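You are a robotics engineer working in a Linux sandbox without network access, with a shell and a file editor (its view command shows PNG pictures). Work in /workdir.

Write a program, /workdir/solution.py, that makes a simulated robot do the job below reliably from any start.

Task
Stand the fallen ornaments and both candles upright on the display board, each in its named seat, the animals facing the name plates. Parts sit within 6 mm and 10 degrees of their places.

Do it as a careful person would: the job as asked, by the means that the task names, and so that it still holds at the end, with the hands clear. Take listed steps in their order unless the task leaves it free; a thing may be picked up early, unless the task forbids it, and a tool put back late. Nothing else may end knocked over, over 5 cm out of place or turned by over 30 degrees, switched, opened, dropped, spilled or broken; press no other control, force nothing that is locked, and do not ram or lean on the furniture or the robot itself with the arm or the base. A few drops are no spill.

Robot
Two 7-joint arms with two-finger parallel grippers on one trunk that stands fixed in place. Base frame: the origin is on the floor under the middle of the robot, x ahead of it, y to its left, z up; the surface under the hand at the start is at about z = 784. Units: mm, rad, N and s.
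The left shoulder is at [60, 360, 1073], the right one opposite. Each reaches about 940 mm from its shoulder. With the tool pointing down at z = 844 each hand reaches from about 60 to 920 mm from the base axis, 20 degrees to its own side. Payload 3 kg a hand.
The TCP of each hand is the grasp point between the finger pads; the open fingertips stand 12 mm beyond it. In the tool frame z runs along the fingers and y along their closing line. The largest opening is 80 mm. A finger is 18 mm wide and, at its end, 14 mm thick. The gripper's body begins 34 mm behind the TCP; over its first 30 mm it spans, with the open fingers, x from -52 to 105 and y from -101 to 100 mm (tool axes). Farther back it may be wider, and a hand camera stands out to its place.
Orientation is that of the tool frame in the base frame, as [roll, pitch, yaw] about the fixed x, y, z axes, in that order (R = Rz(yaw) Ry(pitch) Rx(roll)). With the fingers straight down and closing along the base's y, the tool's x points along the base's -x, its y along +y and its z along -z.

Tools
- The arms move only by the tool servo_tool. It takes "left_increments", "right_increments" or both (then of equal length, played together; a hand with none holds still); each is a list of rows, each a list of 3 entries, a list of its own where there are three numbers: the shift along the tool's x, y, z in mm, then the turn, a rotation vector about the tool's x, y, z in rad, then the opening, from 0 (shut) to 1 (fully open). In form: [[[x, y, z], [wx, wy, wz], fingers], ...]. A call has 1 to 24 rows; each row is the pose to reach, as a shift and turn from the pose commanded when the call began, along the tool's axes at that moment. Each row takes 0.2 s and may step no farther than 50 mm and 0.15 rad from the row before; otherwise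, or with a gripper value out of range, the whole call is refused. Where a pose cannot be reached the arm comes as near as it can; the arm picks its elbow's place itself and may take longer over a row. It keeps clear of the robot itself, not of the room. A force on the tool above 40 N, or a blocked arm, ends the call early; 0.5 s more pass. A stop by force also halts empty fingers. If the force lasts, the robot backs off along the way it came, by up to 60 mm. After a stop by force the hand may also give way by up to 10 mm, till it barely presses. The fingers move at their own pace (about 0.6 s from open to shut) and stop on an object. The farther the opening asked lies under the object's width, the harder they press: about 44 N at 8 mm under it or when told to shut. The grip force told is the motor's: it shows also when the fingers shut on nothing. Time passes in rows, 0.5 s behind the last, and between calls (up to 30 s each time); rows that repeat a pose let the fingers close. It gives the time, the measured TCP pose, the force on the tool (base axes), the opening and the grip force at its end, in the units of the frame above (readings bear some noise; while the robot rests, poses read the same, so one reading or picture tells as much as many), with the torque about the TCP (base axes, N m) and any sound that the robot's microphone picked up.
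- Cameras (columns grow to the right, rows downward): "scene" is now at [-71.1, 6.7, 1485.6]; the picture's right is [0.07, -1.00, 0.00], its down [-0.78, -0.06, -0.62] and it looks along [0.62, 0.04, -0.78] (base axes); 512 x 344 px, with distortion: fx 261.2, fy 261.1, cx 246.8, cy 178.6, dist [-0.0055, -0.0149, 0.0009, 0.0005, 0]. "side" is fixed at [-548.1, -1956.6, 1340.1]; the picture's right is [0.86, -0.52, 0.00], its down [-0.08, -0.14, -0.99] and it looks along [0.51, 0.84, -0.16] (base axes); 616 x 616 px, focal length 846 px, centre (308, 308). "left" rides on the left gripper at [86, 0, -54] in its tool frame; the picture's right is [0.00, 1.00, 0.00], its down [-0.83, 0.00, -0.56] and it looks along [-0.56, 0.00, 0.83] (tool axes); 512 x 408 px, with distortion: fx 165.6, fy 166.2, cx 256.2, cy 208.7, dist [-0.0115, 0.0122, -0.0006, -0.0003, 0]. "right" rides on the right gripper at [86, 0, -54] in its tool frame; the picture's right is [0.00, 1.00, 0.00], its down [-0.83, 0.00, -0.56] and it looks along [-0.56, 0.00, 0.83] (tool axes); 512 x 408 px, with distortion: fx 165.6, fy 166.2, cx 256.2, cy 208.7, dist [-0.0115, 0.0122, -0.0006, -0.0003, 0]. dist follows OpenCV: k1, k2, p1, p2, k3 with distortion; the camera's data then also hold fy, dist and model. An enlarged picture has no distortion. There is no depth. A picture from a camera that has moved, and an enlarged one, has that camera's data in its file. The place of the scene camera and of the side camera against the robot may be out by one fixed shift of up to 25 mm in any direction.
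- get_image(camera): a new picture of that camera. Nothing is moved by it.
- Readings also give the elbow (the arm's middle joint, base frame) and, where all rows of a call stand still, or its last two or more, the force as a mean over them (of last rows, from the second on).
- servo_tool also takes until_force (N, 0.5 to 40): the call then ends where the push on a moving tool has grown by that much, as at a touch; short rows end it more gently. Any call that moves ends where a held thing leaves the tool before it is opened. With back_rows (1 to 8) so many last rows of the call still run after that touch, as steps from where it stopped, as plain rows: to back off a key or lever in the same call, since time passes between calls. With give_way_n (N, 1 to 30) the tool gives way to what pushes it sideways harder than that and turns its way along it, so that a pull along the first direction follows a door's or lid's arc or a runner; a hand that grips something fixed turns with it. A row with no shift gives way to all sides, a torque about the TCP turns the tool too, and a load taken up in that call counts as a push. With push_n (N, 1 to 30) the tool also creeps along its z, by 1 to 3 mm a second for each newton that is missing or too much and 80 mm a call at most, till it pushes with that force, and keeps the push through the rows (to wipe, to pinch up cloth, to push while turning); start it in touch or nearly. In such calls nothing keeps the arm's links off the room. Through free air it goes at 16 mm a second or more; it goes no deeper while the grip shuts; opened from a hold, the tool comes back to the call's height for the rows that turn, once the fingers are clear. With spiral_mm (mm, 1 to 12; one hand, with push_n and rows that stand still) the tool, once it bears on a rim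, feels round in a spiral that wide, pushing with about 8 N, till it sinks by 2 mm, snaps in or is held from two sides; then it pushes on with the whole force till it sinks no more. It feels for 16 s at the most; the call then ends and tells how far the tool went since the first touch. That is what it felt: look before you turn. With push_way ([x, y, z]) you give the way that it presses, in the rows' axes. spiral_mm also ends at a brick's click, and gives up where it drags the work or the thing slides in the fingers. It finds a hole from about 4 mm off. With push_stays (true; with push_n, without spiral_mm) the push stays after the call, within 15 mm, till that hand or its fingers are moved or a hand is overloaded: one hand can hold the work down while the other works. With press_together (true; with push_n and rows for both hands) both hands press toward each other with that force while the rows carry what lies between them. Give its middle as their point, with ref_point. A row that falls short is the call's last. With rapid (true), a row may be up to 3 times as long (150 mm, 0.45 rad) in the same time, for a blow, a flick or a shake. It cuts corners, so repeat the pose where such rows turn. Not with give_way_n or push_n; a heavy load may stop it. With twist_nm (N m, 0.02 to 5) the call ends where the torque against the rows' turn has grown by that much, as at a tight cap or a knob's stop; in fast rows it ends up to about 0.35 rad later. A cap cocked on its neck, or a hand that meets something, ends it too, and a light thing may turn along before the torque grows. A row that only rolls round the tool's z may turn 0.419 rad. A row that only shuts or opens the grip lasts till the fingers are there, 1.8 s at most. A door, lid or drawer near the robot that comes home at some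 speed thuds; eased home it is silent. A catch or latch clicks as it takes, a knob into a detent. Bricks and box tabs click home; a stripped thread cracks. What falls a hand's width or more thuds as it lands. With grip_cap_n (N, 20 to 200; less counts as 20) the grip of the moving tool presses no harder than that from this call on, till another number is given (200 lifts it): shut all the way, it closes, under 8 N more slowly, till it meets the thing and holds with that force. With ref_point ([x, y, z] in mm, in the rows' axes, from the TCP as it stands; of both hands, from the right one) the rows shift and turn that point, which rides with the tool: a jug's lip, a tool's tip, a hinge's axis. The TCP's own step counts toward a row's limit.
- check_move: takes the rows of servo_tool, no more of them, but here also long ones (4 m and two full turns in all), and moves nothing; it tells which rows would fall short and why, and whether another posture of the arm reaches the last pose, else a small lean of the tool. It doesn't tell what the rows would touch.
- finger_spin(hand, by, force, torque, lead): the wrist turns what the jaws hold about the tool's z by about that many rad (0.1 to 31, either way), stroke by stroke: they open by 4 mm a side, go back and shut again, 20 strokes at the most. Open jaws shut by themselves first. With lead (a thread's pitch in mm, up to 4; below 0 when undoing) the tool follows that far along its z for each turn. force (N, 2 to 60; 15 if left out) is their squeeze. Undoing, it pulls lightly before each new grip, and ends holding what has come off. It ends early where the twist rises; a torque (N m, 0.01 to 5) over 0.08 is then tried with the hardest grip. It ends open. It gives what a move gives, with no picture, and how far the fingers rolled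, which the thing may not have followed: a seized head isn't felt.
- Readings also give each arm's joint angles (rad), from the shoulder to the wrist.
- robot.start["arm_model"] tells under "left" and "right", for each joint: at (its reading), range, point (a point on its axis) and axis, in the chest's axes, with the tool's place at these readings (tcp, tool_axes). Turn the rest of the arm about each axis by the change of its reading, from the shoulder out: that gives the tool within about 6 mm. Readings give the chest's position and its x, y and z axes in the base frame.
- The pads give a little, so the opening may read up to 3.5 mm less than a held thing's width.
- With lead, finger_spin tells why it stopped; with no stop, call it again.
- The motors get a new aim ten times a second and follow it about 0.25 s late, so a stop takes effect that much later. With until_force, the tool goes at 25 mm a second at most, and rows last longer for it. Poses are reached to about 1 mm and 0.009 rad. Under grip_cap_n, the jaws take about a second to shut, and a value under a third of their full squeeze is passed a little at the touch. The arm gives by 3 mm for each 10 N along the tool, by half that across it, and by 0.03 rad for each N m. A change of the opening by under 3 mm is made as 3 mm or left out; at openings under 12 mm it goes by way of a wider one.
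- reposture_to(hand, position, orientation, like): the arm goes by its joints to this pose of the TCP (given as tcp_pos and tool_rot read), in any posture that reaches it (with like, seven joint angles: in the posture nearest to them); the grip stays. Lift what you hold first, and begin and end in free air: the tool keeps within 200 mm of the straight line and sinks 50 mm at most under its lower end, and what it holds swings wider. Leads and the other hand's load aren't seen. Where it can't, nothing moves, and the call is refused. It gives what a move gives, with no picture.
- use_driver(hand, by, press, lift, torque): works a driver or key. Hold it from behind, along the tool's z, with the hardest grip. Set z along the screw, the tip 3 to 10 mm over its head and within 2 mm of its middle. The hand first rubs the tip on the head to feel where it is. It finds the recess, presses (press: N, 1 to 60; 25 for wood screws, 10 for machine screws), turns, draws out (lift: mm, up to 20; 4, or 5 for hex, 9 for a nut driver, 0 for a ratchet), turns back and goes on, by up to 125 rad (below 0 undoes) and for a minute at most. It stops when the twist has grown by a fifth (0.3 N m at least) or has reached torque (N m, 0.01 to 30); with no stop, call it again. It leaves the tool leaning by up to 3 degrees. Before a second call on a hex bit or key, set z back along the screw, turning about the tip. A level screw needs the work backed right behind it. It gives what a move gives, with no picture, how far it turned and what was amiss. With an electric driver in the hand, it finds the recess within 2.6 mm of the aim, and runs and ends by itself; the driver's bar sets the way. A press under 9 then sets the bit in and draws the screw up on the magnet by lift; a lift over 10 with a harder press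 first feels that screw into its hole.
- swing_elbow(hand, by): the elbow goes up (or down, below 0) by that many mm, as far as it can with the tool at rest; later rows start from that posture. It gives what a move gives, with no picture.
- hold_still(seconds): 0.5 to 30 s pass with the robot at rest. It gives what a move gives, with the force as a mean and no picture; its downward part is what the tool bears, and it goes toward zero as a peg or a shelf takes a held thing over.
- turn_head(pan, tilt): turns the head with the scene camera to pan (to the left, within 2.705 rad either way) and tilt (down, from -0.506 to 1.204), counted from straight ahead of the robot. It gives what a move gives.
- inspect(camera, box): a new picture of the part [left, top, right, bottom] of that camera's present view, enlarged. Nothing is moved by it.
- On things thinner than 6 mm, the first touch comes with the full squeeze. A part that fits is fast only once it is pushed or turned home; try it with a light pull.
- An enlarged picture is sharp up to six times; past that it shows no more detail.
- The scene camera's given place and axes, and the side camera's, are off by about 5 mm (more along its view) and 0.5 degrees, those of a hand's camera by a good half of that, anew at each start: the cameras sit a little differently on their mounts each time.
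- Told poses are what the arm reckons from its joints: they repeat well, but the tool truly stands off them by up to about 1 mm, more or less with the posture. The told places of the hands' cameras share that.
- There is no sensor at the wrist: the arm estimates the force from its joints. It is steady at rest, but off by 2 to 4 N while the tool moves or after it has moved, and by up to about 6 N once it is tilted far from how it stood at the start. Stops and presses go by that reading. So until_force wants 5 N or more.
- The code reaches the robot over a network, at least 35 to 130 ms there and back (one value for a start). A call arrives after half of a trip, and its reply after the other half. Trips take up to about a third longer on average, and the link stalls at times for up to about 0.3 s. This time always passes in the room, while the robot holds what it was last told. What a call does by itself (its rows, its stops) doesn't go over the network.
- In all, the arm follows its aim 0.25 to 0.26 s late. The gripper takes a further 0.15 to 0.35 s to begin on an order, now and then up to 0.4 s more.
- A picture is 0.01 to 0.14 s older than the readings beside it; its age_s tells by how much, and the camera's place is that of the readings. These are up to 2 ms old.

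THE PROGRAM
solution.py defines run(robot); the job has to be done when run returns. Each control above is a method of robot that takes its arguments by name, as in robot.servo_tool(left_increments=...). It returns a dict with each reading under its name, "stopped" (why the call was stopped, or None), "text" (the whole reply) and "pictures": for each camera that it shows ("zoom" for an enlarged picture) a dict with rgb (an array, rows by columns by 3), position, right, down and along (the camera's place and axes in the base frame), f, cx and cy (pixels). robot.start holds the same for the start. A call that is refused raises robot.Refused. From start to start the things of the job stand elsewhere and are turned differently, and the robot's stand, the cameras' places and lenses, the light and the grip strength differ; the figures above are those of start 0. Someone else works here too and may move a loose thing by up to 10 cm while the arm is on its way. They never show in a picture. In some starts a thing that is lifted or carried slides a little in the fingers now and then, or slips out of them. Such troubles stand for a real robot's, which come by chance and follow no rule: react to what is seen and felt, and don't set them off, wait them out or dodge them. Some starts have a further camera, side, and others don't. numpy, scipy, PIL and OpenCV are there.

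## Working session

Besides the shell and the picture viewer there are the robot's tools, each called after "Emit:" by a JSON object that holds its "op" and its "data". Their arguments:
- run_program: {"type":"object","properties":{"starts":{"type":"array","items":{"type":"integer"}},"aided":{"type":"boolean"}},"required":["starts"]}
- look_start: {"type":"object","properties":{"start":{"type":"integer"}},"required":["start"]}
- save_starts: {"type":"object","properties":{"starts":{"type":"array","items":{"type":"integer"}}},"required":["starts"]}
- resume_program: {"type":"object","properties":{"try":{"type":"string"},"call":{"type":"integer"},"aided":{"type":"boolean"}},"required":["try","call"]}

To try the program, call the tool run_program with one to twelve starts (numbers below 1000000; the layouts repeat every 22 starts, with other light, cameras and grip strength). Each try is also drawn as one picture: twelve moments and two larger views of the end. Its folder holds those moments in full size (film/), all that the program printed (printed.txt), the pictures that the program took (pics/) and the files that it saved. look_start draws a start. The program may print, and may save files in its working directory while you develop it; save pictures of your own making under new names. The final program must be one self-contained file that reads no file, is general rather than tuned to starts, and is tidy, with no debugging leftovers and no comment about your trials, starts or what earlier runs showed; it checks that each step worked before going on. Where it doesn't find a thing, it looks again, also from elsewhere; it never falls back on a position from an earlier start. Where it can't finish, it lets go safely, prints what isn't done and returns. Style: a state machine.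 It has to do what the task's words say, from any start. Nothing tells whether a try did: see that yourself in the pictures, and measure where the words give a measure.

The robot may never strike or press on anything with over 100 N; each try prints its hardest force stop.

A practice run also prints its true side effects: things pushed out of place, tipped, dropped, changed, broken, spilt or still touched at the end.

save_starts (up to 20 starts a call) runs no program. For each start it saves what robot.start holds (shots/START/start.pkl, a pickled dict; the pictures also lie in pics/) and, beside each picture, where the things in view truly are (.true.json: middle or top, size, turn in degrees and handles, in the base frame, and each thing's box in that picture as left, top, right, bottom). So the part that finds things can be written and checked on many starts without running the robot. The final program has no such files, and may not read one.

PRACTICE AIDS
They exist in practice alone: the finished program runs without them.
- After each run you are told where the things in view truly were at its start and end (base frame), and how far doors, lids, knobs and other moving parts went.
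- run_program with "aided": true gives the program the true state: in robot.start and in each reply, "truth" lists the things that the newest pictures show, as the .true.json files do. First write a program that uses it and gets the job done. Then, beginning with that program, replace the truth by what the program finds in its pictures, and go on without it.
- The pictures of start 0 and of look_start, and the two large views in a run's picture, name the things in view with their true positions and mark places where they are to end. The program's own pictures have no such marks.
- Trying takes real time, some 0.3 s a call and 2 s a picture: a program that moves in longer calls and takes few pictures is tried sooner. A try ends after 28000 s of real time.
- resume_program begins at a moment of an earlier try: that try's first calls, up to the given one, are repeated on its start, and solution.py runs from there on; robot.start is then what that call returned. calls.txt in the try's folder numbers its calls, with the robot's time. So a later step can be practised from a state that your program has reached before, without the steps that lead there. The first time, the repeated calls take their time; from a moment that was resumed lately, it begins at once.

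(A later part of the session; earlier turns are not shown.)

```bash
cd /workdir && cat src/50_camera.py src/52_board.py src/54_finder.py src/60_cell.py
```

```text
# ------------------------------------------------------------------- cameras

# A tone is (brightness against the picture's median, redness, blueness), all logarithmic: mean and spread.
TABLE_TONE = np.array([0, 0.01, -0.11])
COLOURS = {
    "ochre": ((-0.3, 0.27, -0.75), (0.5, 0.08, 0.18)), "brown": ((-0.9, 0.43, -0.45), (0.4, 0.09, 0.13)),
    "gold": ((-0.1, 0.25, -0.68), (0.6, 0.12, 0.22)), "orange": ((-0.1, 0.76, -0.85), (0.5, 0.17, 0.2)),
    "green": ((-0.3, -0.42, -0.23), (0.45, 0.09, 0.09)), "slate": ((-0.35, -0.09, 0.05), (0.4, 0.045, 0.05)),
    "black": ((-1.3, -0.02, -0.02), (0.3, 0.07, 0.07)), "white": ((0.4, -0.04, -0.01), (0.45, 0.035, 0.04)),
    "grey": ((-0.4, -0.05, -0.01), (0.4, 0.035, 0.04)), "leaf": ((-0.7, -0.35, -0.6), (0.6, 0.2, 0.3)),
    "pale": ((0.5, 0.01, -0.1), (0.4, 0.06, 0.12))}
OUTWARD_MIXES = {"gold": (0, -1, 2), "pale": (0, 1, -2)}
SURROUNDINGS = (
    ((0, 0.01, -0.1), (0.45, 0.035, 0.045)),      # table and tray
    ((-0.2, 0.22, -0.18), (0.4, 0.08, 0.07)),     # wood
    ((-0.4, -0.2, -0.12), (0.4, 0.06, 0.05)),     # felt
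    ((0.5, 0.08, -0.32), (0.4, 0.05, 0.08)),      # name plates
    ((0, 0, -0.2), (1.5, 0.8, 0.8)))              # anything else


def camera_frame(picture):
    axes = np.array([picture["right"], picture["down"], picture["along"]]).T
    return pose(Rotation.from_matrix(axes).as_matrix(), picture["position"])


class View:
    """An undistorted picture, with the parts of the robot that stood in its way."""

    def __init__(self, camera, picture, boxes, balls):
        self.camera, self.boxes, self.balls = camera, Boxes(boxes), balls
        self.told = camera_frame(picture)
        self.focal, self.middle = picture["f"], np.array([picture["cx"], picture["cy"]]) - 0.5
        self.size = np.array(picture["rgb"].shape[1::-1])
        red, green, blue = np.log(cv2.GaussianBlur(picture["rgb"].astype(np.float32), (0, 0), 0.8) + 10).transpose(2, 0, 1)
        self.tones = np.dstack([(red + green + blue) / 3, red - green, blue - green])
        self.tints = {}

    def tint(self, colour):
        """The chance that each pixel shows this colour and not the surroundings."""
        def likelihood(mean, spread):
            return np.exp(-0.5 * (((tones - mean) / spread) ** 2).sum(2)) / np.prod(spread)

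        if colour not in self.tints:
            tones = cv2.resize(self.tones, None, fx=0.5, fy=0.5, interpolation=cv2.INTER_AREA) - self.camera.cast
            tones[..., 0] -= np.median(tones[..., 0])
            tones = np.maximum(tones, (-1.4, -0.7, -0.9))
            own = likelihood(*COLOURS[colour])
            chance = own / (own + sum(likelihood(*other) for other in SURROUNDINGS))
            self.tints[colour] = cv2.resize(chance.astype(np.float32), tuple(self.size))
        return self.tints[colour]

    @property
    def frame(self):
        return self.told @ self.camera.error

    @property
    def eye(self):
        return self.frame[:3, 3]

    @property
    def distance(self):
        """About how far off the table is in the middle of the picture."""
        return (self.eye[2] - TABLE_HEIGHT - 20) / max(-self.frame[2, 2], 0.4)

    def pixels(self, points):
        seen = apply(inverse(self.frame), points.reshape(-1, 3))
        pixels = seen[:, :2] / np.maximum(seen[:, 2:], 1e-3) * self.focal + self.middle
        return pixels.reshape(points.shape[:-1] + (2,))

    def inside(self, points):
        pixels = self.pixels(points)
        return ((pixels > 1) & (pixels < self.size - 2)).all(-1)

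    def sample(self, image, points):
        """The image's values at a grid of points (rows, columns, 3)."""
        pixels = np.clip(self.pixels(points), -9, 9999).astype(np.float32)
        return cv2.remap(image, pixels[..., 0], pixels[..., 1], cv2.INTER_LINEAR, borderMode=cv2.BORDER_REPLICATE)

    def sees(self, points, screens=()):
        """Which points are in the picture and hidden neither by the robot nor by the given balls."""
        flat, eye = points.reshape(-1, 3), self.eye
        hidden = screened(eye, flat, np.vstack([self.balls, *screens])) | self.boxes.cut(eye, flat, 1.5)
        return (self.inside(flat) & ~hidden).reshape(points.shape[:-1])

    def edges(self, points, normals, reach, mixes):
        """How far along each normal the nearest clear edge lies, and how clear it is (0 to 1).

        Only a rise of a point's mix of the tones counts; where the mix is all zero, any change does.
        """
        pixel = np.linalg.norm(points - self.eye, axis=1).mean() / self.focal
        step = max(0.2, pixel / 2)
        count = math.ceil(reach / step) + 4
        offsets = np.arange(-count, count + 1) * step
        rays = points[:, None] + normals[:, None] * offsets[:, None]
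        slopes = ndimage.gaussian_filter1d(self.sample(self.tones, rays), 2, axis=1, order=1) * 5
        strength = np.where(mixes.any(1)[:, None], np.maximum(np.einsum("nsk,nk->ns", slopes, mixes), 0),
                            np.linalg.norm(slopes * (1, 2.5, 2), axis=2))
        best = (strength * np.exp(-0.5 * (offsets / reach) ** 2))[:, 4:-4].argmax(1) + 4
        before, peak, after = (strength[np.arange(len(points)), best + k] for k in (-1, 0, 1))
        found = offsets[best] + step * np.clip(0.5 * (before - after) / np.minimum(before - 2 * peak + after, -1e-9), -1, 1)
        usable = self.inside(rays[:, [0, -1]]).all(1) & (np.abs(found) < reach)
        return found, np.minimum(peak / 0.15, 1) * usable


class Camera:
    """The head's camera or a hand's, with the error of its mount as far as that is known."""

    def __init__(self, cell, name):
        self.cell, self.name, self.hand = cell, name, cell.hands.get(name)
        self.error, self.cast = np.eye(4), np.zeros(3)
        self.adopt(cell.robot.start["pictures"][name])

    def adopt(self, picture):
        self.mount = inverse(self.hand.tool) @ camera_frame(picture) if self.hand else camera_frame(picture)
        self.focal, self.middle = picture["f"], np.array([picture["cx"], picture["cy"]])
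        self.size = np.array(picture["rgb"].shape[1::-1])

    @property
    def frame(self):
        return (self.hand.tool @ self.mount if self.hand else self.mount) @ self.error

    def look(self, balls=None):
        """An enlarged picture of the given balls, or the whole picture."""
        low, high = np.zeros(2), self.size
        if balls is not None:
            balls = move_balls(inverse(self.frame), np.array(balls, float).reshape(-1, 4))
            rim = (balls[:, None, :3] + balls[:, None, 3:] * np.vstack([np.eye(3), -np.eye(3)])).reshape(-1, 3)
            pixels = np.clip(rim[:, :2] / np.maximum(rim[:, 2:], 5) * self.focal + self.middle, 0, self.size)
            half = self.size * max(1 / 12, (np.ptp(pixels, axis=0) / self.size).max() / 2)
            middle = np.clip((pixels.min(0) + pixels.max(0)) / 2, half, self.size - half)
            low, high = middle - half, middle + half
        reply = self.cell.call("inspect", camera=self.name, box=[int(round(edge)) for edge in (*low, *high)])
        boxes, balls = [], []
        for hand in self.cell.hands.values():
            gripper = Gripper.at(hand.width)
            boxes += (gripper.in_view if hand is self.hand else gripper.boxes).moved(hand.tool)
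            balls += hand.solid(gripper=False)[1]
        return View(self, reply["pictures"]["zoom"], boxes, np.vstack(balls))


def sensitivity(frame, points, normals):
    """How far each point moves along its normal for a small twist in the given frame."""
    normals = normals @ frame[:3, :3]
    return np.hstack([normals, np.cross(apply(inverse(frame), points), normals)])


def robust(offsets, clearness, reach, worth):
    """Weights for the edges of one picture, which together count as so many independent ones."""
    weights = clearness / (1 + (offsets / (0.35 * reach)) ** 2)
    return np.sqrt(weights * min(1.0, worth / max(weights.sum(), 1e-9)))


# --------------------------------------------------------- finding the board

WOOD_RISES, LIGHT_FALLS = np.array([0, 2.0, 0]), np.array([-0.6, 0, 0])


def border(centre, half, is_round=False):
    """Points on the border of a rectangle or circle of the board, with their outward normals."""
    if is_round:
        angles = np.arange(40) * math.pi / 20
        normals = np.column_stack([np.cos(angles), np.sin(angles), 0 * angles])
        return centre + normals * half[0], normals
    sides = [(normal, along * t) for normal, along in ((X, Y), (-X, Y), (Y, X), (-Y, X)) for t in np.linspace(-0.75, 0.75, 10)]
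    normals, spread = np.array(sides).transpose(1, 0, 2)
    return centre + (normals + spread) * (*half, 0), normals


def board_edges(board, eye, seats=SEATS):
    """Borders of the name plates and of the felt that shows in the seats: points, normals and kinds of edge."""
    points, normals, kinds = [], [], []
    for seat in seats:
        rim, outward = border(seat.centre, seat.half, seat.round)
        wall_shows = ((apply(inverse(board), eye) - rim) * outward).sum(1) < 0
        plate, around = border(np.array([PLATE_X, seat.centre[1], PLATE_Z]), PLATE_HALF)
        points += [rim - np.outer(wall_shows, Z * FELT_DEPTH), plate]
        normals += [outward, around]
        kinds += [WOOD_RISES] * len(rim) + [LIGHT_FALLS] * len(plate)
    points, normals = apply(board, np.vstack(points)), np.vstack(normals) @ board[:3, :3].T
    return points, unit(np.cross(np.cross(Z, normals), eye - points)), np.array(kinds)


def match_board(view, near, reach, yaws, cell_size):
    """The board's frame where its drawing fits the picture best, and the correlation there."""
    def grid(half):
        x, y = np.meshgrid(*[np.arange(-n, n + 1) * cell_size for n in (half // cell_size)], indexing="ij")
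        return np.dstack([x, y, 0 * x])

    drawn = grid(BOARD_HALF + 14)
    drawing = np.zeros(drawn.shape[:2] + (2,), np.float32)
    drawing[(np.abs(drawn[..., :2]) < BOARD_HALF).all(2)] = (0.4, 0.2)
    for seat in SEATS:
        offset = (drawn - seat.centre)[..., :2] / seat.half
        drawing[np.linalg.norm(offset, 2 if seat.round else np.inf, axis=2) < 1] = (-0.2, 0)
        drawing[(np.abs(drawn[..., :2] - (PLATE_X, seat.centre[1])) < PLATE_HALF).all(2)] = (0.1, 0.35)
    ground, best = grid(BOARD_HALF + 14 + reach), (-1, None)
    for yaw in yaws:
        frame = near @ pose(turn(Z, yaw))
        points = apply(frame, ground.reshape(-1, 3)).reshape(ground.shape)
        seen = view.inside(points).astype(np.float32)
        tones = view.sample(view.tones, points)
        tones = np.dstack([tones[..., 1], -tones[..., 2] - 0.1]) * seen[..., None]
        product, energy, drawn_energy = (cv2.matchTemplate(a, b, cv2.TM_CCORR) for a, b in (
            (tones, drawing), ((tones ** 2).sum(2), np.ones_like(drawing[..., 0])), (seen, (drawing ** 2).sum(2))))
        scores = product / np.sqrt(np.abs(energy * drawn_energy) + 0.01 * (drawing ** 2).sum() ** 2)
        row, column = np.unravel_index(scores.argmax(), scores.shape)
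        if scores.max() > best[0]:
            best = scores.max(), frame @ pose(None, ground[row, column] - drawn[0, 0])
    return best[1], best[0]


def calibrate(board, views, board_play, camera_play, screens=()):
    """Fits the board's frame and the cameras' errors to the edges in all views.

    A play says how far (mm, then rad) each is expected to be off. Returns the board and the share of edges met.
    """
    cameras = list(dict.fromkeys(view.camera for view in views))
    before = [camera.error for camera in cameras]
    plays = np.concatenate([board_play] + [camera_play] * len(cameras) + [(0.6,) * 3 + (0.0003,) * 3] * len(views))
    first, change = board, np.zeros(len(plays))
    for reach in (8, 5, 3, 2, 2, 1.5):
        rows, wanted, met = [np.diag(1 / plays)], [-change / plays], []
        for number, view in enumerate(views):
            points, normals, kinds = board_edges(board, view.eye)
            seen = view.sees(points, screens)
            if seen.sum() < 20:
                continue
            points, normals = points[seen], normals[seen]
            offsets, clearness = view.edges(points, normals, reach, kinds[seen])
            row = np.zeros((len(points), len(plays)))
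            row[:, :6] = sensitivity(board, points, normals)
            own = 6 * (1 + len(cameras) + number)
            for column in (6 + 6 * cameras.index(view.camera), own):
                row[:, column:column + 6] = -sensitivity(view.frame, points, normals)
            offsets -= row[:, own:own + 6] @ change[own:own + 6]
            weights = robust(offsets, clearness, reach, 80) / 0.3
            rows.append(row * weights[:, None])
            wanted.append(offsets * weights)
            met.append((clearness > 0.5) & (np.abs(offsets) < 1))
        change += np.linalg.lstsq(np.vstack(rows), np.concatenate(wanted), rcond=None)[0]
        board = first @ twist(change[:6])
        for camera, error, part in zip(cameras, before, change[6:].reshape(-1, 6)):
            camera.error = error @ twist(part)
    return board, np.concatenate(met).mean() if met else 0.0


# -------------------------------------------------------- finding the things

LYING_PLAY = np.array([30, 30, 2.5, 0.1, 0.1, 0.5])
STANDING_PLAY = np.array([30, 30, 2.0, 0.004, 0.004, 0.5])
HELD_PLAY = np.array([4, 1.5, 4, 0.08, 0.15, 0.08])
SEATED_PLAY = np.array([5, 5, 3, 0.06, 0.06, 0.15])
NEAR_SEARCH, WIDE_SEARCH = (6, 4, 3, 2, 1.5, 1.2), (12, 9, 6, 4, 3, 2, 1.5, 1.2)


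def fit(shape, guess, views, play, screens=(), reaches=NEAR_SEARCH, pivot=None):
    """Moves a thing from the guess until its outline lies on the edges in the views.

    The play says how far it may be off along and about the axes of the pivot (mm, then rad), which
    is its centre unless given. Each view may be shifted a little too, the head's more than a hand's.
    """
    plays = np.concatenate([play] + [[0.5 if view.camera.hand else 2.5] * 3 for view in views])
    pivot = pose(None, apply(guess, shape.centre)) if pivot is None else pivot
    axes, frame, change = pivot[:3, :3], guess, np.zeros(len(plays))
    for reach in reaches:
        rows, wanted = [np.diag(1 / plays)], [-change / plays]
        for number, view in enumerate(views):
            own = slice(6 + 3 * number, 9 + 3 * number)
            points, normals, mixes = visible_outline(shape, shifted(frame, change[own]), view, screens)
            if len(points) > 10:
                offsets, clearness = view.edges(points, normals, reach, mixes)
                weights = robust(offsets, clearness, reach, 40) / (0.1 + np.linalg.norm(points[0] - view.eye) / 700)
                row = np.zeros((len(points), len(plays)))
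                row[:, :6], row[:, own] = sensitivity(shifted(pivot, axes @ change[:3] + change[own]), points, normals), normals
                rows.append(row * weights[:, None])
                wanted.append(offsets * weights)
        change += np.linalg.lstsq(np.vstack(rows), np.concatenate(wanted), rcond=None)[0]
        frame = pivot @ twist(change[:6]) @ inverse(pivot) @ guess
    return tool_pose(frame[:3, 3], frame[:3, 2], guess[:3, 1]) if shape.discs else frame


def is_upright(frame):
    return frame[2, 2] > math.cos(12 * DEG)


def levelled(frame):
    """The nearest pose that stands exactly upright."""
    return tool_pose(frame[:3, 3], Z, frame[:3, 1])


def fit_resting(shape, guess, views, screens, reaches=NEAR_SEARCH):
    guess, play = (levelled(guess), STANDING_PLAY) if is_upright(guess) else (guess, LYING_PLAY)
    return fit(shape, guess, views, play, screens, reaches)


def visible_outline(shape, frame, view, screens):
    if np.linalg.norm(apply(frame, shape.centre) - view.eye) < shape.radius + 5:
        return np.zeros((3, 0, 3))
    points, normals, parts = shape.outline(frame, view.eye)
    leaves = move_balls(frame, shape.foliage)
    seen = view.sees(points, [*screens, leaves]) & ~view.camera.cell.in_board(points)
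    mixes = np.array([OUTWARD_MIXES.get(colour, (0, 0, 0)) for colour in [colour for colour, _ in shape.parts] + ["pale"]])
    return points[seen], normals[seen], mixes[parts[seen]]


def agreement(shape, frame, view, screens=()):
    """How well the picture bears out a pose, from 0 to 1: by edges on the outline and by colour within it."""
    points, normals, mixes = visible_outline(shape, frame, view, screens)
    if len(points) < 25:
        return 0.0
    slack = max(0.8, np.linalg.norm(points[0] - view.eye) / view.focal)
    offsets, clearness = view.edges(points, normals, 3 * slack, mixes)
    on_edges = np.mean(np.minimum(1, 1.5 * clearness) * np.exp(-0.5 * (offsets / slack) ** 2))
    return float((0.65 * on_edges + 0.35 * colour_match(shape, frame, view, screens, on_edges)) * min(1, len(points) / 70))


def colour_match(shape, frame, view, screens, otherwise):
    """How well the shape's sign colour fills the parts that should have it, and keeps to them."""
    centre, cell_size = apply(frame, shape.centre), shape.radius / 25
    if shape.leafy:
        leaves = apply(frame, shape.foliage[:, :3])
        leaves = leaves[view.sees(leaves)]
        return min(1, 1.5 * view.sample(view.tint(shape.sign), leaves[None]).mean()) if len(leaves) else otherwise
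    sight, distance = looking(view.eye, centre), np.linalg.norm(centre - view.eye)
    drawing = sketch(shape, inverse(sight) @ frame, distance / cell_size, 35)
    plane = picture_plane(sight, distance, cell_size, 35)
    seen = view.sees(plane, screens) & ndimage.binary_dilation(drawing, iterations=6)
    own = np.isin(drawing, [number + 1 for number, (colour, _) in enumerate(shape.parts) if colour == shape.sign]) & seen
    if own.sum() < 30:
        return otherwise
    tint = view.sample(view.tint(shape.sign), plane)
    return math.sqrt(min(1, 1.6 * tint[own].mean())) * (tint[own].sum() + 1) / (tint[seen].sum() + 1)


def picture_plane(sight, distance, cell_size, half):
    """A square grid of points across a sight line."""
    steps = np.arange(-half, half + 1) * cell_size
    plane = np.dstack([*np.meshgrid(steps, steps), np.full((len(steps),) * 2, distance)])
    return apply(sight, plane.reshape(-1, 3)).reshape(plane.shape)


def spots(view, shape):
    """Sight lines to the places where the picture has the shape's sign colour, the strongest first."""
    size = 0.3 * view.focal * (150 if shape.leafy else shape.least_width) / view.distance
    chance = cv2.GaussianBlur(cv2.resize(view.tint(shape.sign), None, fx=0.25, fy=0.25, interpolation=cv2.INTER_AREA), (0, 0), size / 4)
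    peaks = np.argwhere((chance == ndimage.maximum_filter(chance, int(size) + 3)) & (chance > 0.15))
    peaks = peaks[np.argsort(-chance[tuple(peaks.T)])]
    rays = np.column_stack([(peaks[:, ::-1] * 4 + 1.5 - view.middle) / view.focal, np.ones(len(peaks))])
    return unit(rays) @ view.frame[:3, :3].T


def slopes_doubled(image, full):
    """Edge directions with doubled angles, so that their sense does not count; edges of 'full' strength give 1."""
    across, down = (cv2.Sobel(image, cv2.CV_32F, *way).reshape(image.shape[:2] + (-1,)) / 8 for way in ((1, 0), (0, 1)))
    doubled = np.dstack([(across ** 2 - down ** 2).sum(2), (2 * across * down).sum(2)])
    return doubled / (np.linalg.norm(doubled, axis=2, keepdims=True) + full ** 2)


def sketch(shape, local, scale, half):
    """Draws the thing as seen along z: for each pixel, the number of the part that shows (0 for none)."""
    corners = shape.silhouettes(local, 16)[0]
    pieces = [(one[:, 2].mean(), number + 1, one) for number, one in enumerate(corners)]
    pieces += [(0, len(corners) + 2, rim) for rim in shape.disc_rims(local, np.zeros(3))]
    circle = np.array([(math.cos(angle), math.sin(angle), 0) for angle in np.arange(10) * math.pi / 5])
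    pieces += [(ball[2], len(corners) + 1, ball[:3] + circle * ball[3]) for ball in move_balls(local, shape.foliage)]
    drawing = np.zeros((2 * half + 1,) * 2, np.uint8)
    for _, number, one in sorted(pieces, key=lambda piece: -piece[0]):
        pixels = one[:, :2] / np.maximum(one[:, 2:], 5) * scale + half
        cv2.fillConvexPoly(drawing, (pixels * 8).astype(np.int32), number, shift=3)
    return drawing


def slid(frame, anchor, eye, ray, normal):
    """The pose slid across the plane with this normal until its point 'anchor' lies on the sight line."""
    point = apply(frame, anchor)
    return shifted(frame, eye + ray * ((point - eye) @ normal) / (ray @ normal) - point)


def best_matches(view, shape, frames, anchor, normal, screens, count):
    """Slides each pose to where its sketch matches the picture, and returns those that match best.

    The poses start with their anchors on one sight line.
    """
    leafy = shape.leafy
    cell_size, slack = (4.0, 20) if leafy else (2.0, 13)
    half = int((np.linalg.norm(shape.balls[:, :3] - anchor, axis=1) + shape.balls[:, 3]).max() / cell_size) + 5
    middle = apply(np.array(frames), anchor).mean(0)
    sight, distance = looking(view.eye, middle), np.linalg.norm(middle - view.eye)
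    plane = picture_plane(sight, distance, cell_size, half + slack)
    seen = view.sees(plane, screens).astype(np.float32)
    blur = max(0.5, 0.4 * cell_size * view.focal / distance)
    colours = [colour for colour, _ in shape.parts] + [shape.sign] + ["pale"] * bool(shape.discs)
    tints = {colour: view.sample(cv2.GaussianBlur(view.tint(colour), (0, 0), blur), plane) for colour in set(colours)}
    gains = {colour: (tint - 0.35) * seen * (1 if colour == shape.sign else 0.4) for colour, tint in tints.items()}
    tones = view.sample(cv2.GaussianBlur(view.tones, (0, 0), blur), plane) * np.float32((1, 2.5, 2))
    slopes = slopes_doubled(tones, 0.06) * seen[..., None]
    numbers = {colour: np.array([False] + [one == colour for one in colours], np.float32) for colour in gains}
    found = []
    for frame in frames:
        drawing = sketch(shape, inverse(sight) @ frame, distance / cell_size, half)
        body = ((drawing > 0) & (drawing != len(shape.parts) + 1)).astype(np.float32)
        contour = slopes_doubled(cv2.GaussianBlur(body, (0, 0), 0.9), 0.15)
        scores = cv2.matchTemplate(slopes, contour, cv2.TM_CCORR) * (6 if leafy else 1)
        for colour, gain in gains.items():
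            scores += cv2.matchTemplate(gain, numbers[colour][drawing], cv2.TM_CCORR)
        row, column = np.unravel_index(scores.argmax(), scores.shape)
        found.append((scores.max(), slid(frame, anchor, view.eye, plane[row + half, column + half] - view.eye, normal)))
    chosen = []
    for _, frame in sorted(found, key=lambda one: -one[0]):
        if len(chosen) < count and all(departs(frame, other, 8, 14, shape.centre) for other in chosen):
            chosen.append(frame)
    return chosen


def resting_guesses(view, shape, place, ground, screens):
    """The ways for the thing to lie about this place that match the picture best."""
    frames = [slid(shape.resting(turn(Z, yaw) @ rest, Z * ground), shape.sign_centre, view.eye, place - view.eye, Z)
              for rest in shape.rests
              for yaw in range(0, 360 // (shape.folds if abs(rest[2, 2]) > 0.99 and not shape.leafy else 1), 10)]
    return best_matches(view, shape, frames, shape.sign_centre, Z, screens, 6)


def held_guesses(view, shape, believed, pads, screens):
    """The ways for the thing to have swung and slid between the pads that match the picture best."""
    frames = [pads @ pose(turn(Y, swing)) @ inverse(pads) @ believed for swing in range(-40, 41, 8)]
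    return best_matches(view, shape, frames, apply(inverse(believed), pads[:3, 3]), pads[:3, 1], screens, 3)


# ------------------------------------------------------- what the robot knows

class Thing:
    """One thing of the job. Its pose is None while it is held or has not been found."""

    def __init__(self, name):
        self.name, self.shape = name, SHAPES[name]
        self.pose = self.picked_at = self.seat = None
        self.picks = self.setbacks = 0

    @property
    def balls(self):
        return move_balls(self.pose, self.shape.balls)

    @property
    def centre(self):
        return apply(self.pose, self.shape.centre)


class Cell:
    """The robot with its latest readings, and the places of everything round it."""

    def __init__(self, robot):
        self.robot, self.readings = robot, dict(robot.start)
        self.hands = {name: Hand(self, name) for name in HANDS}
        self.cameras = {name: Camera(self, name) for name in HANDS + ("scene",)}
        self.things = [Thing(name) for name in ORDER]
        self.freshener = None
        self.board = None

    def call(self, control, **arguments):
        try:
            reply = getattr(self.robot, control)(**arguments)
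        except self.robot.Refused as refusal:
            raise Refusal(f"{control} was refused: {refusal}") from None
        self.readings.update(reply)
        return reply

    def park_hands(self):
        """Takes both hands out of the way, first the one that came last."""
        for hand in sorted(self.hands.values(), key=lambda hand: -hand.travelled):
            hand.park()

    def on_board(self, points):
        return (np.abs(apply(inverse(self.board), points)[..., :2]) < BOARD_HALF).all(-1)

    def in_board(self, points):
        return self.on_board(points) & (points[:, 2] < self.board[2, 3] + 1)

    def on_table(self, point):
        place = apply(inverse(self.board), point)[:2]
        return any((place > low).all() and (place < high).all() for low, high in TABLE_TOP)

    def ground(self, point):
        """About the height of what a thing at this place lies on."""
        return self.board[2, 3] - (2 if self.on_board(point) else BOARD_THICKNESS - 2)

    def placed(self, without=None):
        return [thing for thing in self.things if thing.pose is not None and thing is not without]

    def free_seats(self, thing):
        taken = [other.seat for other in self.things if other is not thing]
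        return [seat for seat in SEATS if seat.name == thing.name and seat not in taken]

    def screens(self, without=None):
        """The balls of everything that stands on the table."""
        freshener = [] if self.freshener is None else [move_balls(self.freshener, FRESHENER)]
        return [thing.balls for thing in self.placed(without)] + freshener

    def obstacles(self, hand=None, without=None, parked=False, more=()):
        """The room and the placed things, and for a given hand the other arm, as it stands or parked."""
        boxes = [(self.board, low, high) for low, high in FURNITURE] + [(np.eye(4), *ROBOT_STAND), *more]
        balls = [one + (0, 0, 0, 2) for one in self.screens(without)]
        if self.freshener is None:
            boxes.append((self.board, *BEHIND_BOARD))
        if hand:
            other_boxes, other_balls = hand.other.solid(hand.other.home if parked else None)
            boxes, balls = boxes + other_boxes, balls + other_balls
        return Obstacles(boxes, balls)
```

```bash
cd /workdir && cat src/62_reach.py src/64_survey.py src/66_search.py
```

```text
# ------------------------------------------------------------------ reaching

class Reach:
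    """A hand's way to a goal: through free air to the entry, and straight on from there.

    The planners add what it is for: the thing's place at the goal, the grasp on it and its purpose,
    the seat, or the other hand's reach to take the thing over.
    """

    def __init__(self, hand, way, joints, cost, number):
        self.hand, self.entry, self.goal = hand, way[0], way[-1]
        self.joints, self.cost, self.number = joints, cost, number
        self.place = self.grasp = self.purpose = self.seat = self.takes = None

    def enter(self):
        self.hand.travel(self.joints[0], self.entry)


def crowding(gaps, least, ample):
    """What it costs to pass this close to something; under the least gap it cannot be done."""
    return np.where(gaps < least, np.inf, 2 * (np.maximum(0, ample - gaps) / (ample - least)) ** 2)


def reaches(hand, ways, costs, obstacles, limit=192):
    """Yields those of the ways (n, k, 4, 4) that the arm can follow, roughly the cheapest first."""
    order, waiting = np.argsort(costs)[:min(limit, np.isfinite(costs).sum())], []
    while len(order):
        batch, order = order[:24], order[24:]
        joints, effort = hand.arm.postures(ways[batch, -1])
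        links = hand.arm.outline(joints.reshape(-1, 7))[1]
        effort += crowding(obstacles.ball_gap(links), 10, 45).reshape(effort.shape)
        effort += costs[batch, None] + 0.06 * np.abs(joints - hand.joints).sum(2)
        effort += 3 * (np.abs(joints[:, :, None] - hand.shunned).max(3) < 0.4).sum(2)
        for number, postures, efforts in zip(batch, joints, effort):
            waiting += [(efforts[k], number, postures[k]) for k in np.argsort(efforts)[:min(3, np.isfinite(efforts).sum())]]
        waiting.sort(key=lambda one: one[0])
        while waiting and (not len(order) or waiting[0][0] < costs[order[0]] + 1):
            cost, number, posture = waiting.pop(0)
            path = hand.arm.follow(posture, ways[number])
            if path is None:
                continue
            tools, links = hand.arm.outline(path)
            own = ball_gaps(move_balls(tools, np.vstack([Gripper.at(OPENING).points, WRIST_BALLS])), hand.arm.column)
            if obstacles.ball_gap(links).min() > 8 and own.min() > 20:
                waiting = [one for one in waiting if one[1] != number]
                yield Reach(hand, ways[number], path, cost, number)


def viewpoints(hand, target, attitudes, distances):
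    """Tool poses from which the hand's camera looks at the target; an attitude is (yaw, lean)."""
    mount = hand.cell.cameras[hand.name].mount
    tools = [hanging((0, 0, 0), yaw, lean) for yaw, lean in attitudes]
    return np.array([shifted(tool, target - apply(tool @ mount, Z * distance)) for distance in distances for tool in tools])


def plan_view(hand, points, distance, obstacles, screens, toll, leans):
    """A reach for a clear view of the points. The toll gives the costs of the ways (n, 3) from them to the eye."""
    target = points.mean(0)
    tools = viewpoints(hand, target, itertools.product(range(0, 360, 20), leans), (distance, distance + 60, distance + 130))
    eyes = apply(tools, hand.cell.cameras[hand.name].mount[:3, 3])
    costs = crowding(obstacles.hand_gap(tools, hand.width), 20, 45) + np.linalg.norm(eyes - target, axis=1) / 120
    costs += toll(unit(eyes - target)) + [6 * screens.hide(eye, points).mean() for eye in eyes]
    return next(reaches(hand, tools[:, None], costs, obstacles), None)


def plan_look(hand, points, distance, earlier=(), subject=None):
    """A reach for a view from above, and from another side than the earlier eyes had."""
    def toll(ways):
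        apart = np.arccos(np.clip(ways @ unit(np.reshape(earlier, (-1, 3)) - points.mean(0)).T, -1, 1)) / DEG
        return np.maximum(0, 0.7 - ways[:, 2]) * 4 + np.maximum(0, 50 - apart).sum(1) / 12

    cell = hand.cell
    leaves = [move_balls(subject.pose, subject.shape.foliage)] if subject else []
    screens = Obstacles([(np.eye(4), *ROBOT_STAND)], [hand.arm.column, *cell.screens(subject), *leaves])
    return plan_view(hand, points, distance, cell.obstacles(hand, parked=True), screens, toll, (0, 20, -20, 40))


def plan_watch(holder, goal):
    """A reach for the other hand to watch from the side while the holder sets its load down and draws back."""
    cell, shape, tools = holder.cell, holder.load.shape, np.array([shifted(goal, Z * 16), goal, backed(goal, 35), backed(goal, 70)])
    path, room = holder.arm.follow(holder.joints, tools), cell.obstacles(holder.other)
    if path is None:
        return None
    solids = [holder.solid(joints, holder.grasp.opening) for joints in path]
    obstacles = Obstacles(room.boxes.boxes + [box for boxes, _ in solids for box in boxes],
                          [room.balls] + [one for _, balls in solids for one in balls])
    frame = tools[0] @ inverse(holder.grasp.tool)
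    screens = Obstacles(solids[0][0], holder.solid(path[0], gripper=False)[1] + cell.screens() + [move_balls(frame, shape.foliage)])
    return plan_view(holder.other, shape.landmarks(frame), 200, obstacles, screens,
                     lambda ways: 5 * (1 - np.abs(ways @ goal[:3, 1])), (0, 15, 30, 42))


# ---------------------------------------------------- looking round the table

BOARD_PLAY = (30, 30, 3, 0.0002, 0.0002, 0.05)
NEARBY_PLAY = (2, 2, 0.5, 0.0002, 0.0002, 0.003)
FIXED = (0.01,) * 3 + (0.00001,) * 3


def spot_board(cell):
    """Finds the board roughly with the head's camera. If that fails, the head turns and the hands draw back."""
    scene, (pan, tilt) = cell.cameras["scene"], cell.readings["head pan, tilt"]
    for draw_back in (False, True):
        for hand in cell.hands.values() if draw_back else ():
            hand.line(shifted(hand.tool, (min(0, 300 - hand.tool[0, 3]), 0, max(0, 1080 - hand.tool[2, 3]))), touch=TOUCH_N)
        for aside in (0, 0.35, -0.35):
            if abs(cell.readings["head pan, tilt"][0] - pan - aside) > 0.05:
                cell.call("turn_head", pan=pan + aside, tilt=tilt)
                scene.adopt(cell.call("get_image", camera="scene")["pictures"]["scene"])
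            near = pose(None, (550, 0, TABLE_HEIGHT + BOARD_THICKNESS))
            board, score = match_board(scene.look(), near, 300, range(-24, 25, 3), 5)
            if score > 0.6:
                return board
    raise Trouble("the display board is not to be seen")


def board_balls(board, ys, radius):
    return move_balls(board, np.array([(0, y, 0, radius) for y in ys], float))


def measure_cast(view, board):
    """The camera's colour cast, from the bare table in front of the board."""
    points = apply(board, [(x, y, -BOARD_THICKNESS) for x in range(-150, -80, 10) for y in range(-330, 331, 15)])
    points = points[view.sees(points)]
    if len(points) > 15:
        view.camera.cast[1:] = np.clip(np.median(view.sample(view.tones, points[None])[0], 0) - TABLE_TONE, -0.12, 0.12)[1:]


def board_views(hand):
    """Pictures of the board from several sides, taken with the hand's camera."""
    cell, views = hand.cell, []
    side = math.copysign(110, hand.arm.shoulder[1])
    for yaw, lean in ((0, 0), (0, 25), (80, 0), (170, -15), (-80, 0)):
        attitudes = [(yaw + more, lean) for more in (0, 15, -15)]
        tools = np.vstack([viewpoints(hand, apply(cell.board, (x, side, 0)), attitudes, (230, 270, 320)) for x in (-10, -70)])
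        obstacles = cell.obstacles(hand)
        costs = crowding(obstacles.hand_gap(tools, hand.width), 25, 45) + np.arange(len(tools)) / 10
        reach = next(reaches(hand, tools[:, None], costs, obstacles), None)
        if reach:
            reach.enter()
            views.append(cell.cameras[hand.name].look(board_balls(cell.board, (side - 130, side + 130), 100)))
            if len(views) == 1:
                board, score = match_board(views[0], cell.board, 60, range(-4, 5), 3)
                cell.board = board if score > 0.5 else cell.board
                measure_cast(views[0], cell.board)
    return views


def align_cameras(cell):
    """Finds the board exactly, and by it the errors in the mounts of all three cameras."""
    scene = cell.cameras["scene"]
    cell.board = spot_board(cell)
    views = []
    for hand in cell.hands.values():
        hand.other.park()
        views += board_views(hand)
        hand.park()
    cell.board, met = calibrate(cell.board, views, BOARD_PLAY, (4, 4, 4, 0.007, 0.007, 0.007), cell.screens())
    if met < 0.6:
        raise Trouble("the hands' cameras do not make out the board")
    whole = scene.look(board_balls(cell.board, (-300, 300), 130))
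    seen, _ = match_board(whole, cell.board, 70, range(-3, 4), 3)
    scene.error = inverse(scene.mount) @ shifted(scene.frame, (cell.board - seen)[:3, 3])
    views = [scene.look(board_balls(cell.board, (y,), 100)) for y in (-220, 0, 220)]
    calibrate(cell.board, views, FIXED, (15, 15, 15, 0.009, 0.009, 0.009), cell.screens())
    measure_cast(whole, cell.board)


GOOD, SURE, DOUBTFUL = 0.7, 0.5, 0.42
MOST_SETBACKS = 6
SEARCH_ORDER = ("flowers", "tiger", "spray", "candle", "lion", "panda", "rhino")


def zoom_on(camera, shape, frame):
    """An enlarged picture of a thing. Over the board, the picture's place is set true by the board's edges."""
    cell, pot_alone = camera.cell, shape.leafy and camera.hand
    view = camera.look([(*apply(frame, Z * 40), 100) if pot_alone else (*apply(frame, shape.centre), shape.radius + 35)])
    if cell.on_board(frame[:3, 3]):
        board, met = calibrate(cell.board, [view], NEARBY_PLAY, FIXED, cell.screens() + [move_balls(frame, shape.balls)])
        if met > 0.6:
            view.told = cell.board @ inverse(board) @ view.told
    return view


def overview(cell):
    corners = [(x, y, 30, 150) for x in (-220, 300) for y in (-330, 330)] + [(345, 0, 150, 80)]
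    return cell.cameras["scene"].look(move_balls(cell.board, np.array(corners, float)))


def spot_freshener(cell, view):
    """Finds the air freshener, a tall pale can behind the board that the hands must keep clear of."""
    probes = [((0, 27 * side, z), (0, 49 * side, z), 0.1) for side in (1, -1) for z in range(15, 200, 20)]
    probes += [((-12, y, z), (-out, y, 0), 0.08) for y in (-12, 0, 12) for z, out in ((6, 20), (14, 28))]
    probes += [((26, y, 208), (56, y, 212), 0.17) for y in (-12, 0, 12)]
    inner, outer, weights = (np.array(column, float) for column in zip(*probes))
    places = apply(cell.board, [(x, y, -BOARD_THICKNESS) for x in range(100, 386, 5) for y in range(-330, 351, 5)])
    ahead = unit((places - view.eye) * (1, 1, 0))
    axes = np.stack([ahead, np.cross(Z, ahead), np.broadcast_to(Z, ahead.shape)], 1)
    inner, outer, paleness = places[:, None] + inner @ axes, places[:, None] + outer @ axes, view.tones @ np.float32((1, -2, 3))
    scores = (np.clip(view.sample(paleness, inner) - view.sample(paleness, outer), -0.4, 0.4) * view.inside(outer)) @ weights
    for thing in cell.placed():
        scores[cdist(places, apply(thing.pose, thing.shape.spheres[:, :3])).min(1) < 35] = 0
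    best = (scores > scores.max() - 0.08) & (np.linalg.norm(places - places[scores.argmax()], axis=1) < 40)
    if scores.max() > 0.8:
        cell.freshener = pose(cell.board[:3, :3], places[best].mean(0))


def sightings(cell, thing, view):
    """Places on the table where the picture has the thing's colour and no other thing is known."""
    shape, places = thing.shape, []
    others = np.vstack([(0, 0, -1e4, 0)] + [move_balls(other.pose, other.shape.balls[other.shape.balls[:, 3] < 17])
                                            for other in cell.placed(thing)])
    height = cell.board[2, 3] + (80 if shape.leafy else 5)
    for ray in spots(view, shape):
        place = view.eye + ray * (height - view.eye[2]) / min(ray[2], -0.05)
        if cell.on_table(place + shape.leafy * 60 * unit(cell.board[:3, 3] - place)) and view.sees(place[None], [others])[0]:
            places.append(place)
    return places


def identify(cell, thing, view, place):
    """How the thing would best lie about this place to explain the picture: (agreement, pose)."""
    shape, screens, found = thing.shape, cell.screens(thing), [(0.0, None)]
    place = next((seen for seen in sightings(cell, thing, view) if np.linalg.norm(seen - place) < shape.radius + 10), place)
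    for guess in resting_guesses(view, shape, place, cell.ground(place), screens):
        guess = shifted(guess, Z * (cell.ground(apply(guess, shape.centre)) - cell.ground(place)))
        for reaches in (NEAR_SEARCH, WIDE_SEARCH):
            frame = fit_resting(shape, guess, [view], screens, reaches)
            if all(np.linalg.norm(apply(frame, shape.centre) - other.centre) > 28 for other in cell.placed(thing)):
                found.append((agreement(shape, frame, view, screens), frame))
    return max(found, key=lambda one: one[0])


def search(cell, thing, view):
    """Looks for the thing in a wide picture, and more closely wherever that has its colour."""
    found = [(SURE, None)]
    for place in sightings(cell, thing, view)[:4]:
        close = view.camera.look([(*place, thing.shape.radius + 45)])
        found.append(identify(cell, thing, close, place))
        if found[-1][0] > GOOD:
            break
    thing.pose = max(found, key=lambda one: one[0])[1]


def confirm(cell, thing, view):
    """Checks that the thing is still where it was. If it has been moved, its pose is renewed or dropped."""
    shape, screens = thing.shape, cell.screens(thing)
    for closely in (False, True):
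        view = zoom_on(view.camera, shape, thing.pose) if closely else view
        frame = fit_resting(shape, thing.pose, [view], screens)
        score = agreement(shape, frame, view, screens)
        if score > SURE and not departs(frame, thing.pose, 9, 12, shape.centre):
            return
    if view.sees(shape.outline(thing.pose, view.eye)[0], screens).mean() > 0.45:
        thing.pose, thing.seat = frame if score > GOOD else None, None


def sweep(cell, missing):
    """Looks for things that the head does not see from above each part of the table."""
    for x, y in itertools.product((-170, 60, 260), (-240, 0, 240)):
        hand = cell.hands["left" if y > 0 else "right"]
        if any(thing.pose is None for thing in missing):
            hand.other.park()
            reach = plan_look(hand, apply(cell.board, [(x, y, 0)]), 330)
            if reach:
                reach.enter()
                view = cell.cameras[hand.name].look([(*apply(cell.board, (x, y, 0)), 220)])
                for thing in missing:
                    if thing.pose is None:
                        search(cell, thing, view)
    for thing in missing:
        thing.setbacks += 2 * (thing.pose is None)


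def survey(cell):
    """Brings the places of all things up to date, with both hands out of the way."""
    cell.park_hands()
    view = overview(cell)
    for thing in cell.placed():
        confirm(cell, thing, view)
    for thing in sorted(cell.things, key=lambda thing: SEARCH_ORDER.index(thing.name)):
        if thing.pose is None:
            search(cell, thing, view)
    spot_freshener(cell, view)
    sweep(cell, [thing for thing in cell.things if thing.pose is None and thing.setbacks < MOST_SETBACKS])


def locate(cell, thing, views):
    """Fits a thing that rests somewhere to the views, the newest first; that one has to bear it out."""
    shape, screens = thing.shape, cell.screens(thing)
    frames = [fit_resting(shape, thing.pose, views[:1], screens, reaches) for reaches in (NEAR_SEARCH, WIDE_SEARCH)]
    frames += [fit_resting(shape, nearest(seat.poses(cell.board), thing.pose), views[:1], screens)
               for seat in cell.free_seats(thing) if difference(seat.poses(cell.board)[0], thing.pose)[0] < 40]
    found = [(agreement(shape, frame, views[0], screens), frame) for frame in frames]
    if max(score for score, _ in found) < GOOD and not shape.leafy:
        score, frame = identify(cell, thing, views[0], thing.centre)
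        found.append((score - 0.1, frame))
    score, frame = max(found, key=lambda one: one[0])
    if score < DOUBTFUL:
        thing.pose = thing.seat = None
        search(cell, thing, views[0].camera.look())
        raise Trouble(f"the {thing.name} is not where it was")
    current = views[:1] + [view for view in views[1:] if not departs(
        frame, fit_resting(shape, frame, [view], screens), 5 if view.camera.hand else 10, 15, shape.centre)]
    thing.pose = fit_resting(shape, frame, current, screens)


def examine(cell, thing):
    """Takes a close look at the thing with a hand's camera. Returns the views that it was fitted to."""
    shape = thing.shape
    views = [zoom_on(cell.cameras["scene"], shape, thing.pose)]
    for hand in sorted(cell.hands.values(), key=lambda hand: np.linalg.norm(hand.arm.shoulder - thing.centre)):
        reach = plan_look(hand, shape.landmarks(thing.pose), 200, [views[0].eye], thing)
        if reach:
            hand.other.park()
            reach.enter()
            views.insert(0, zoom_on(cell.cameras[hand.name], shape, thing.pose))
            break
    locate(cell, thing, views)
    return views
```

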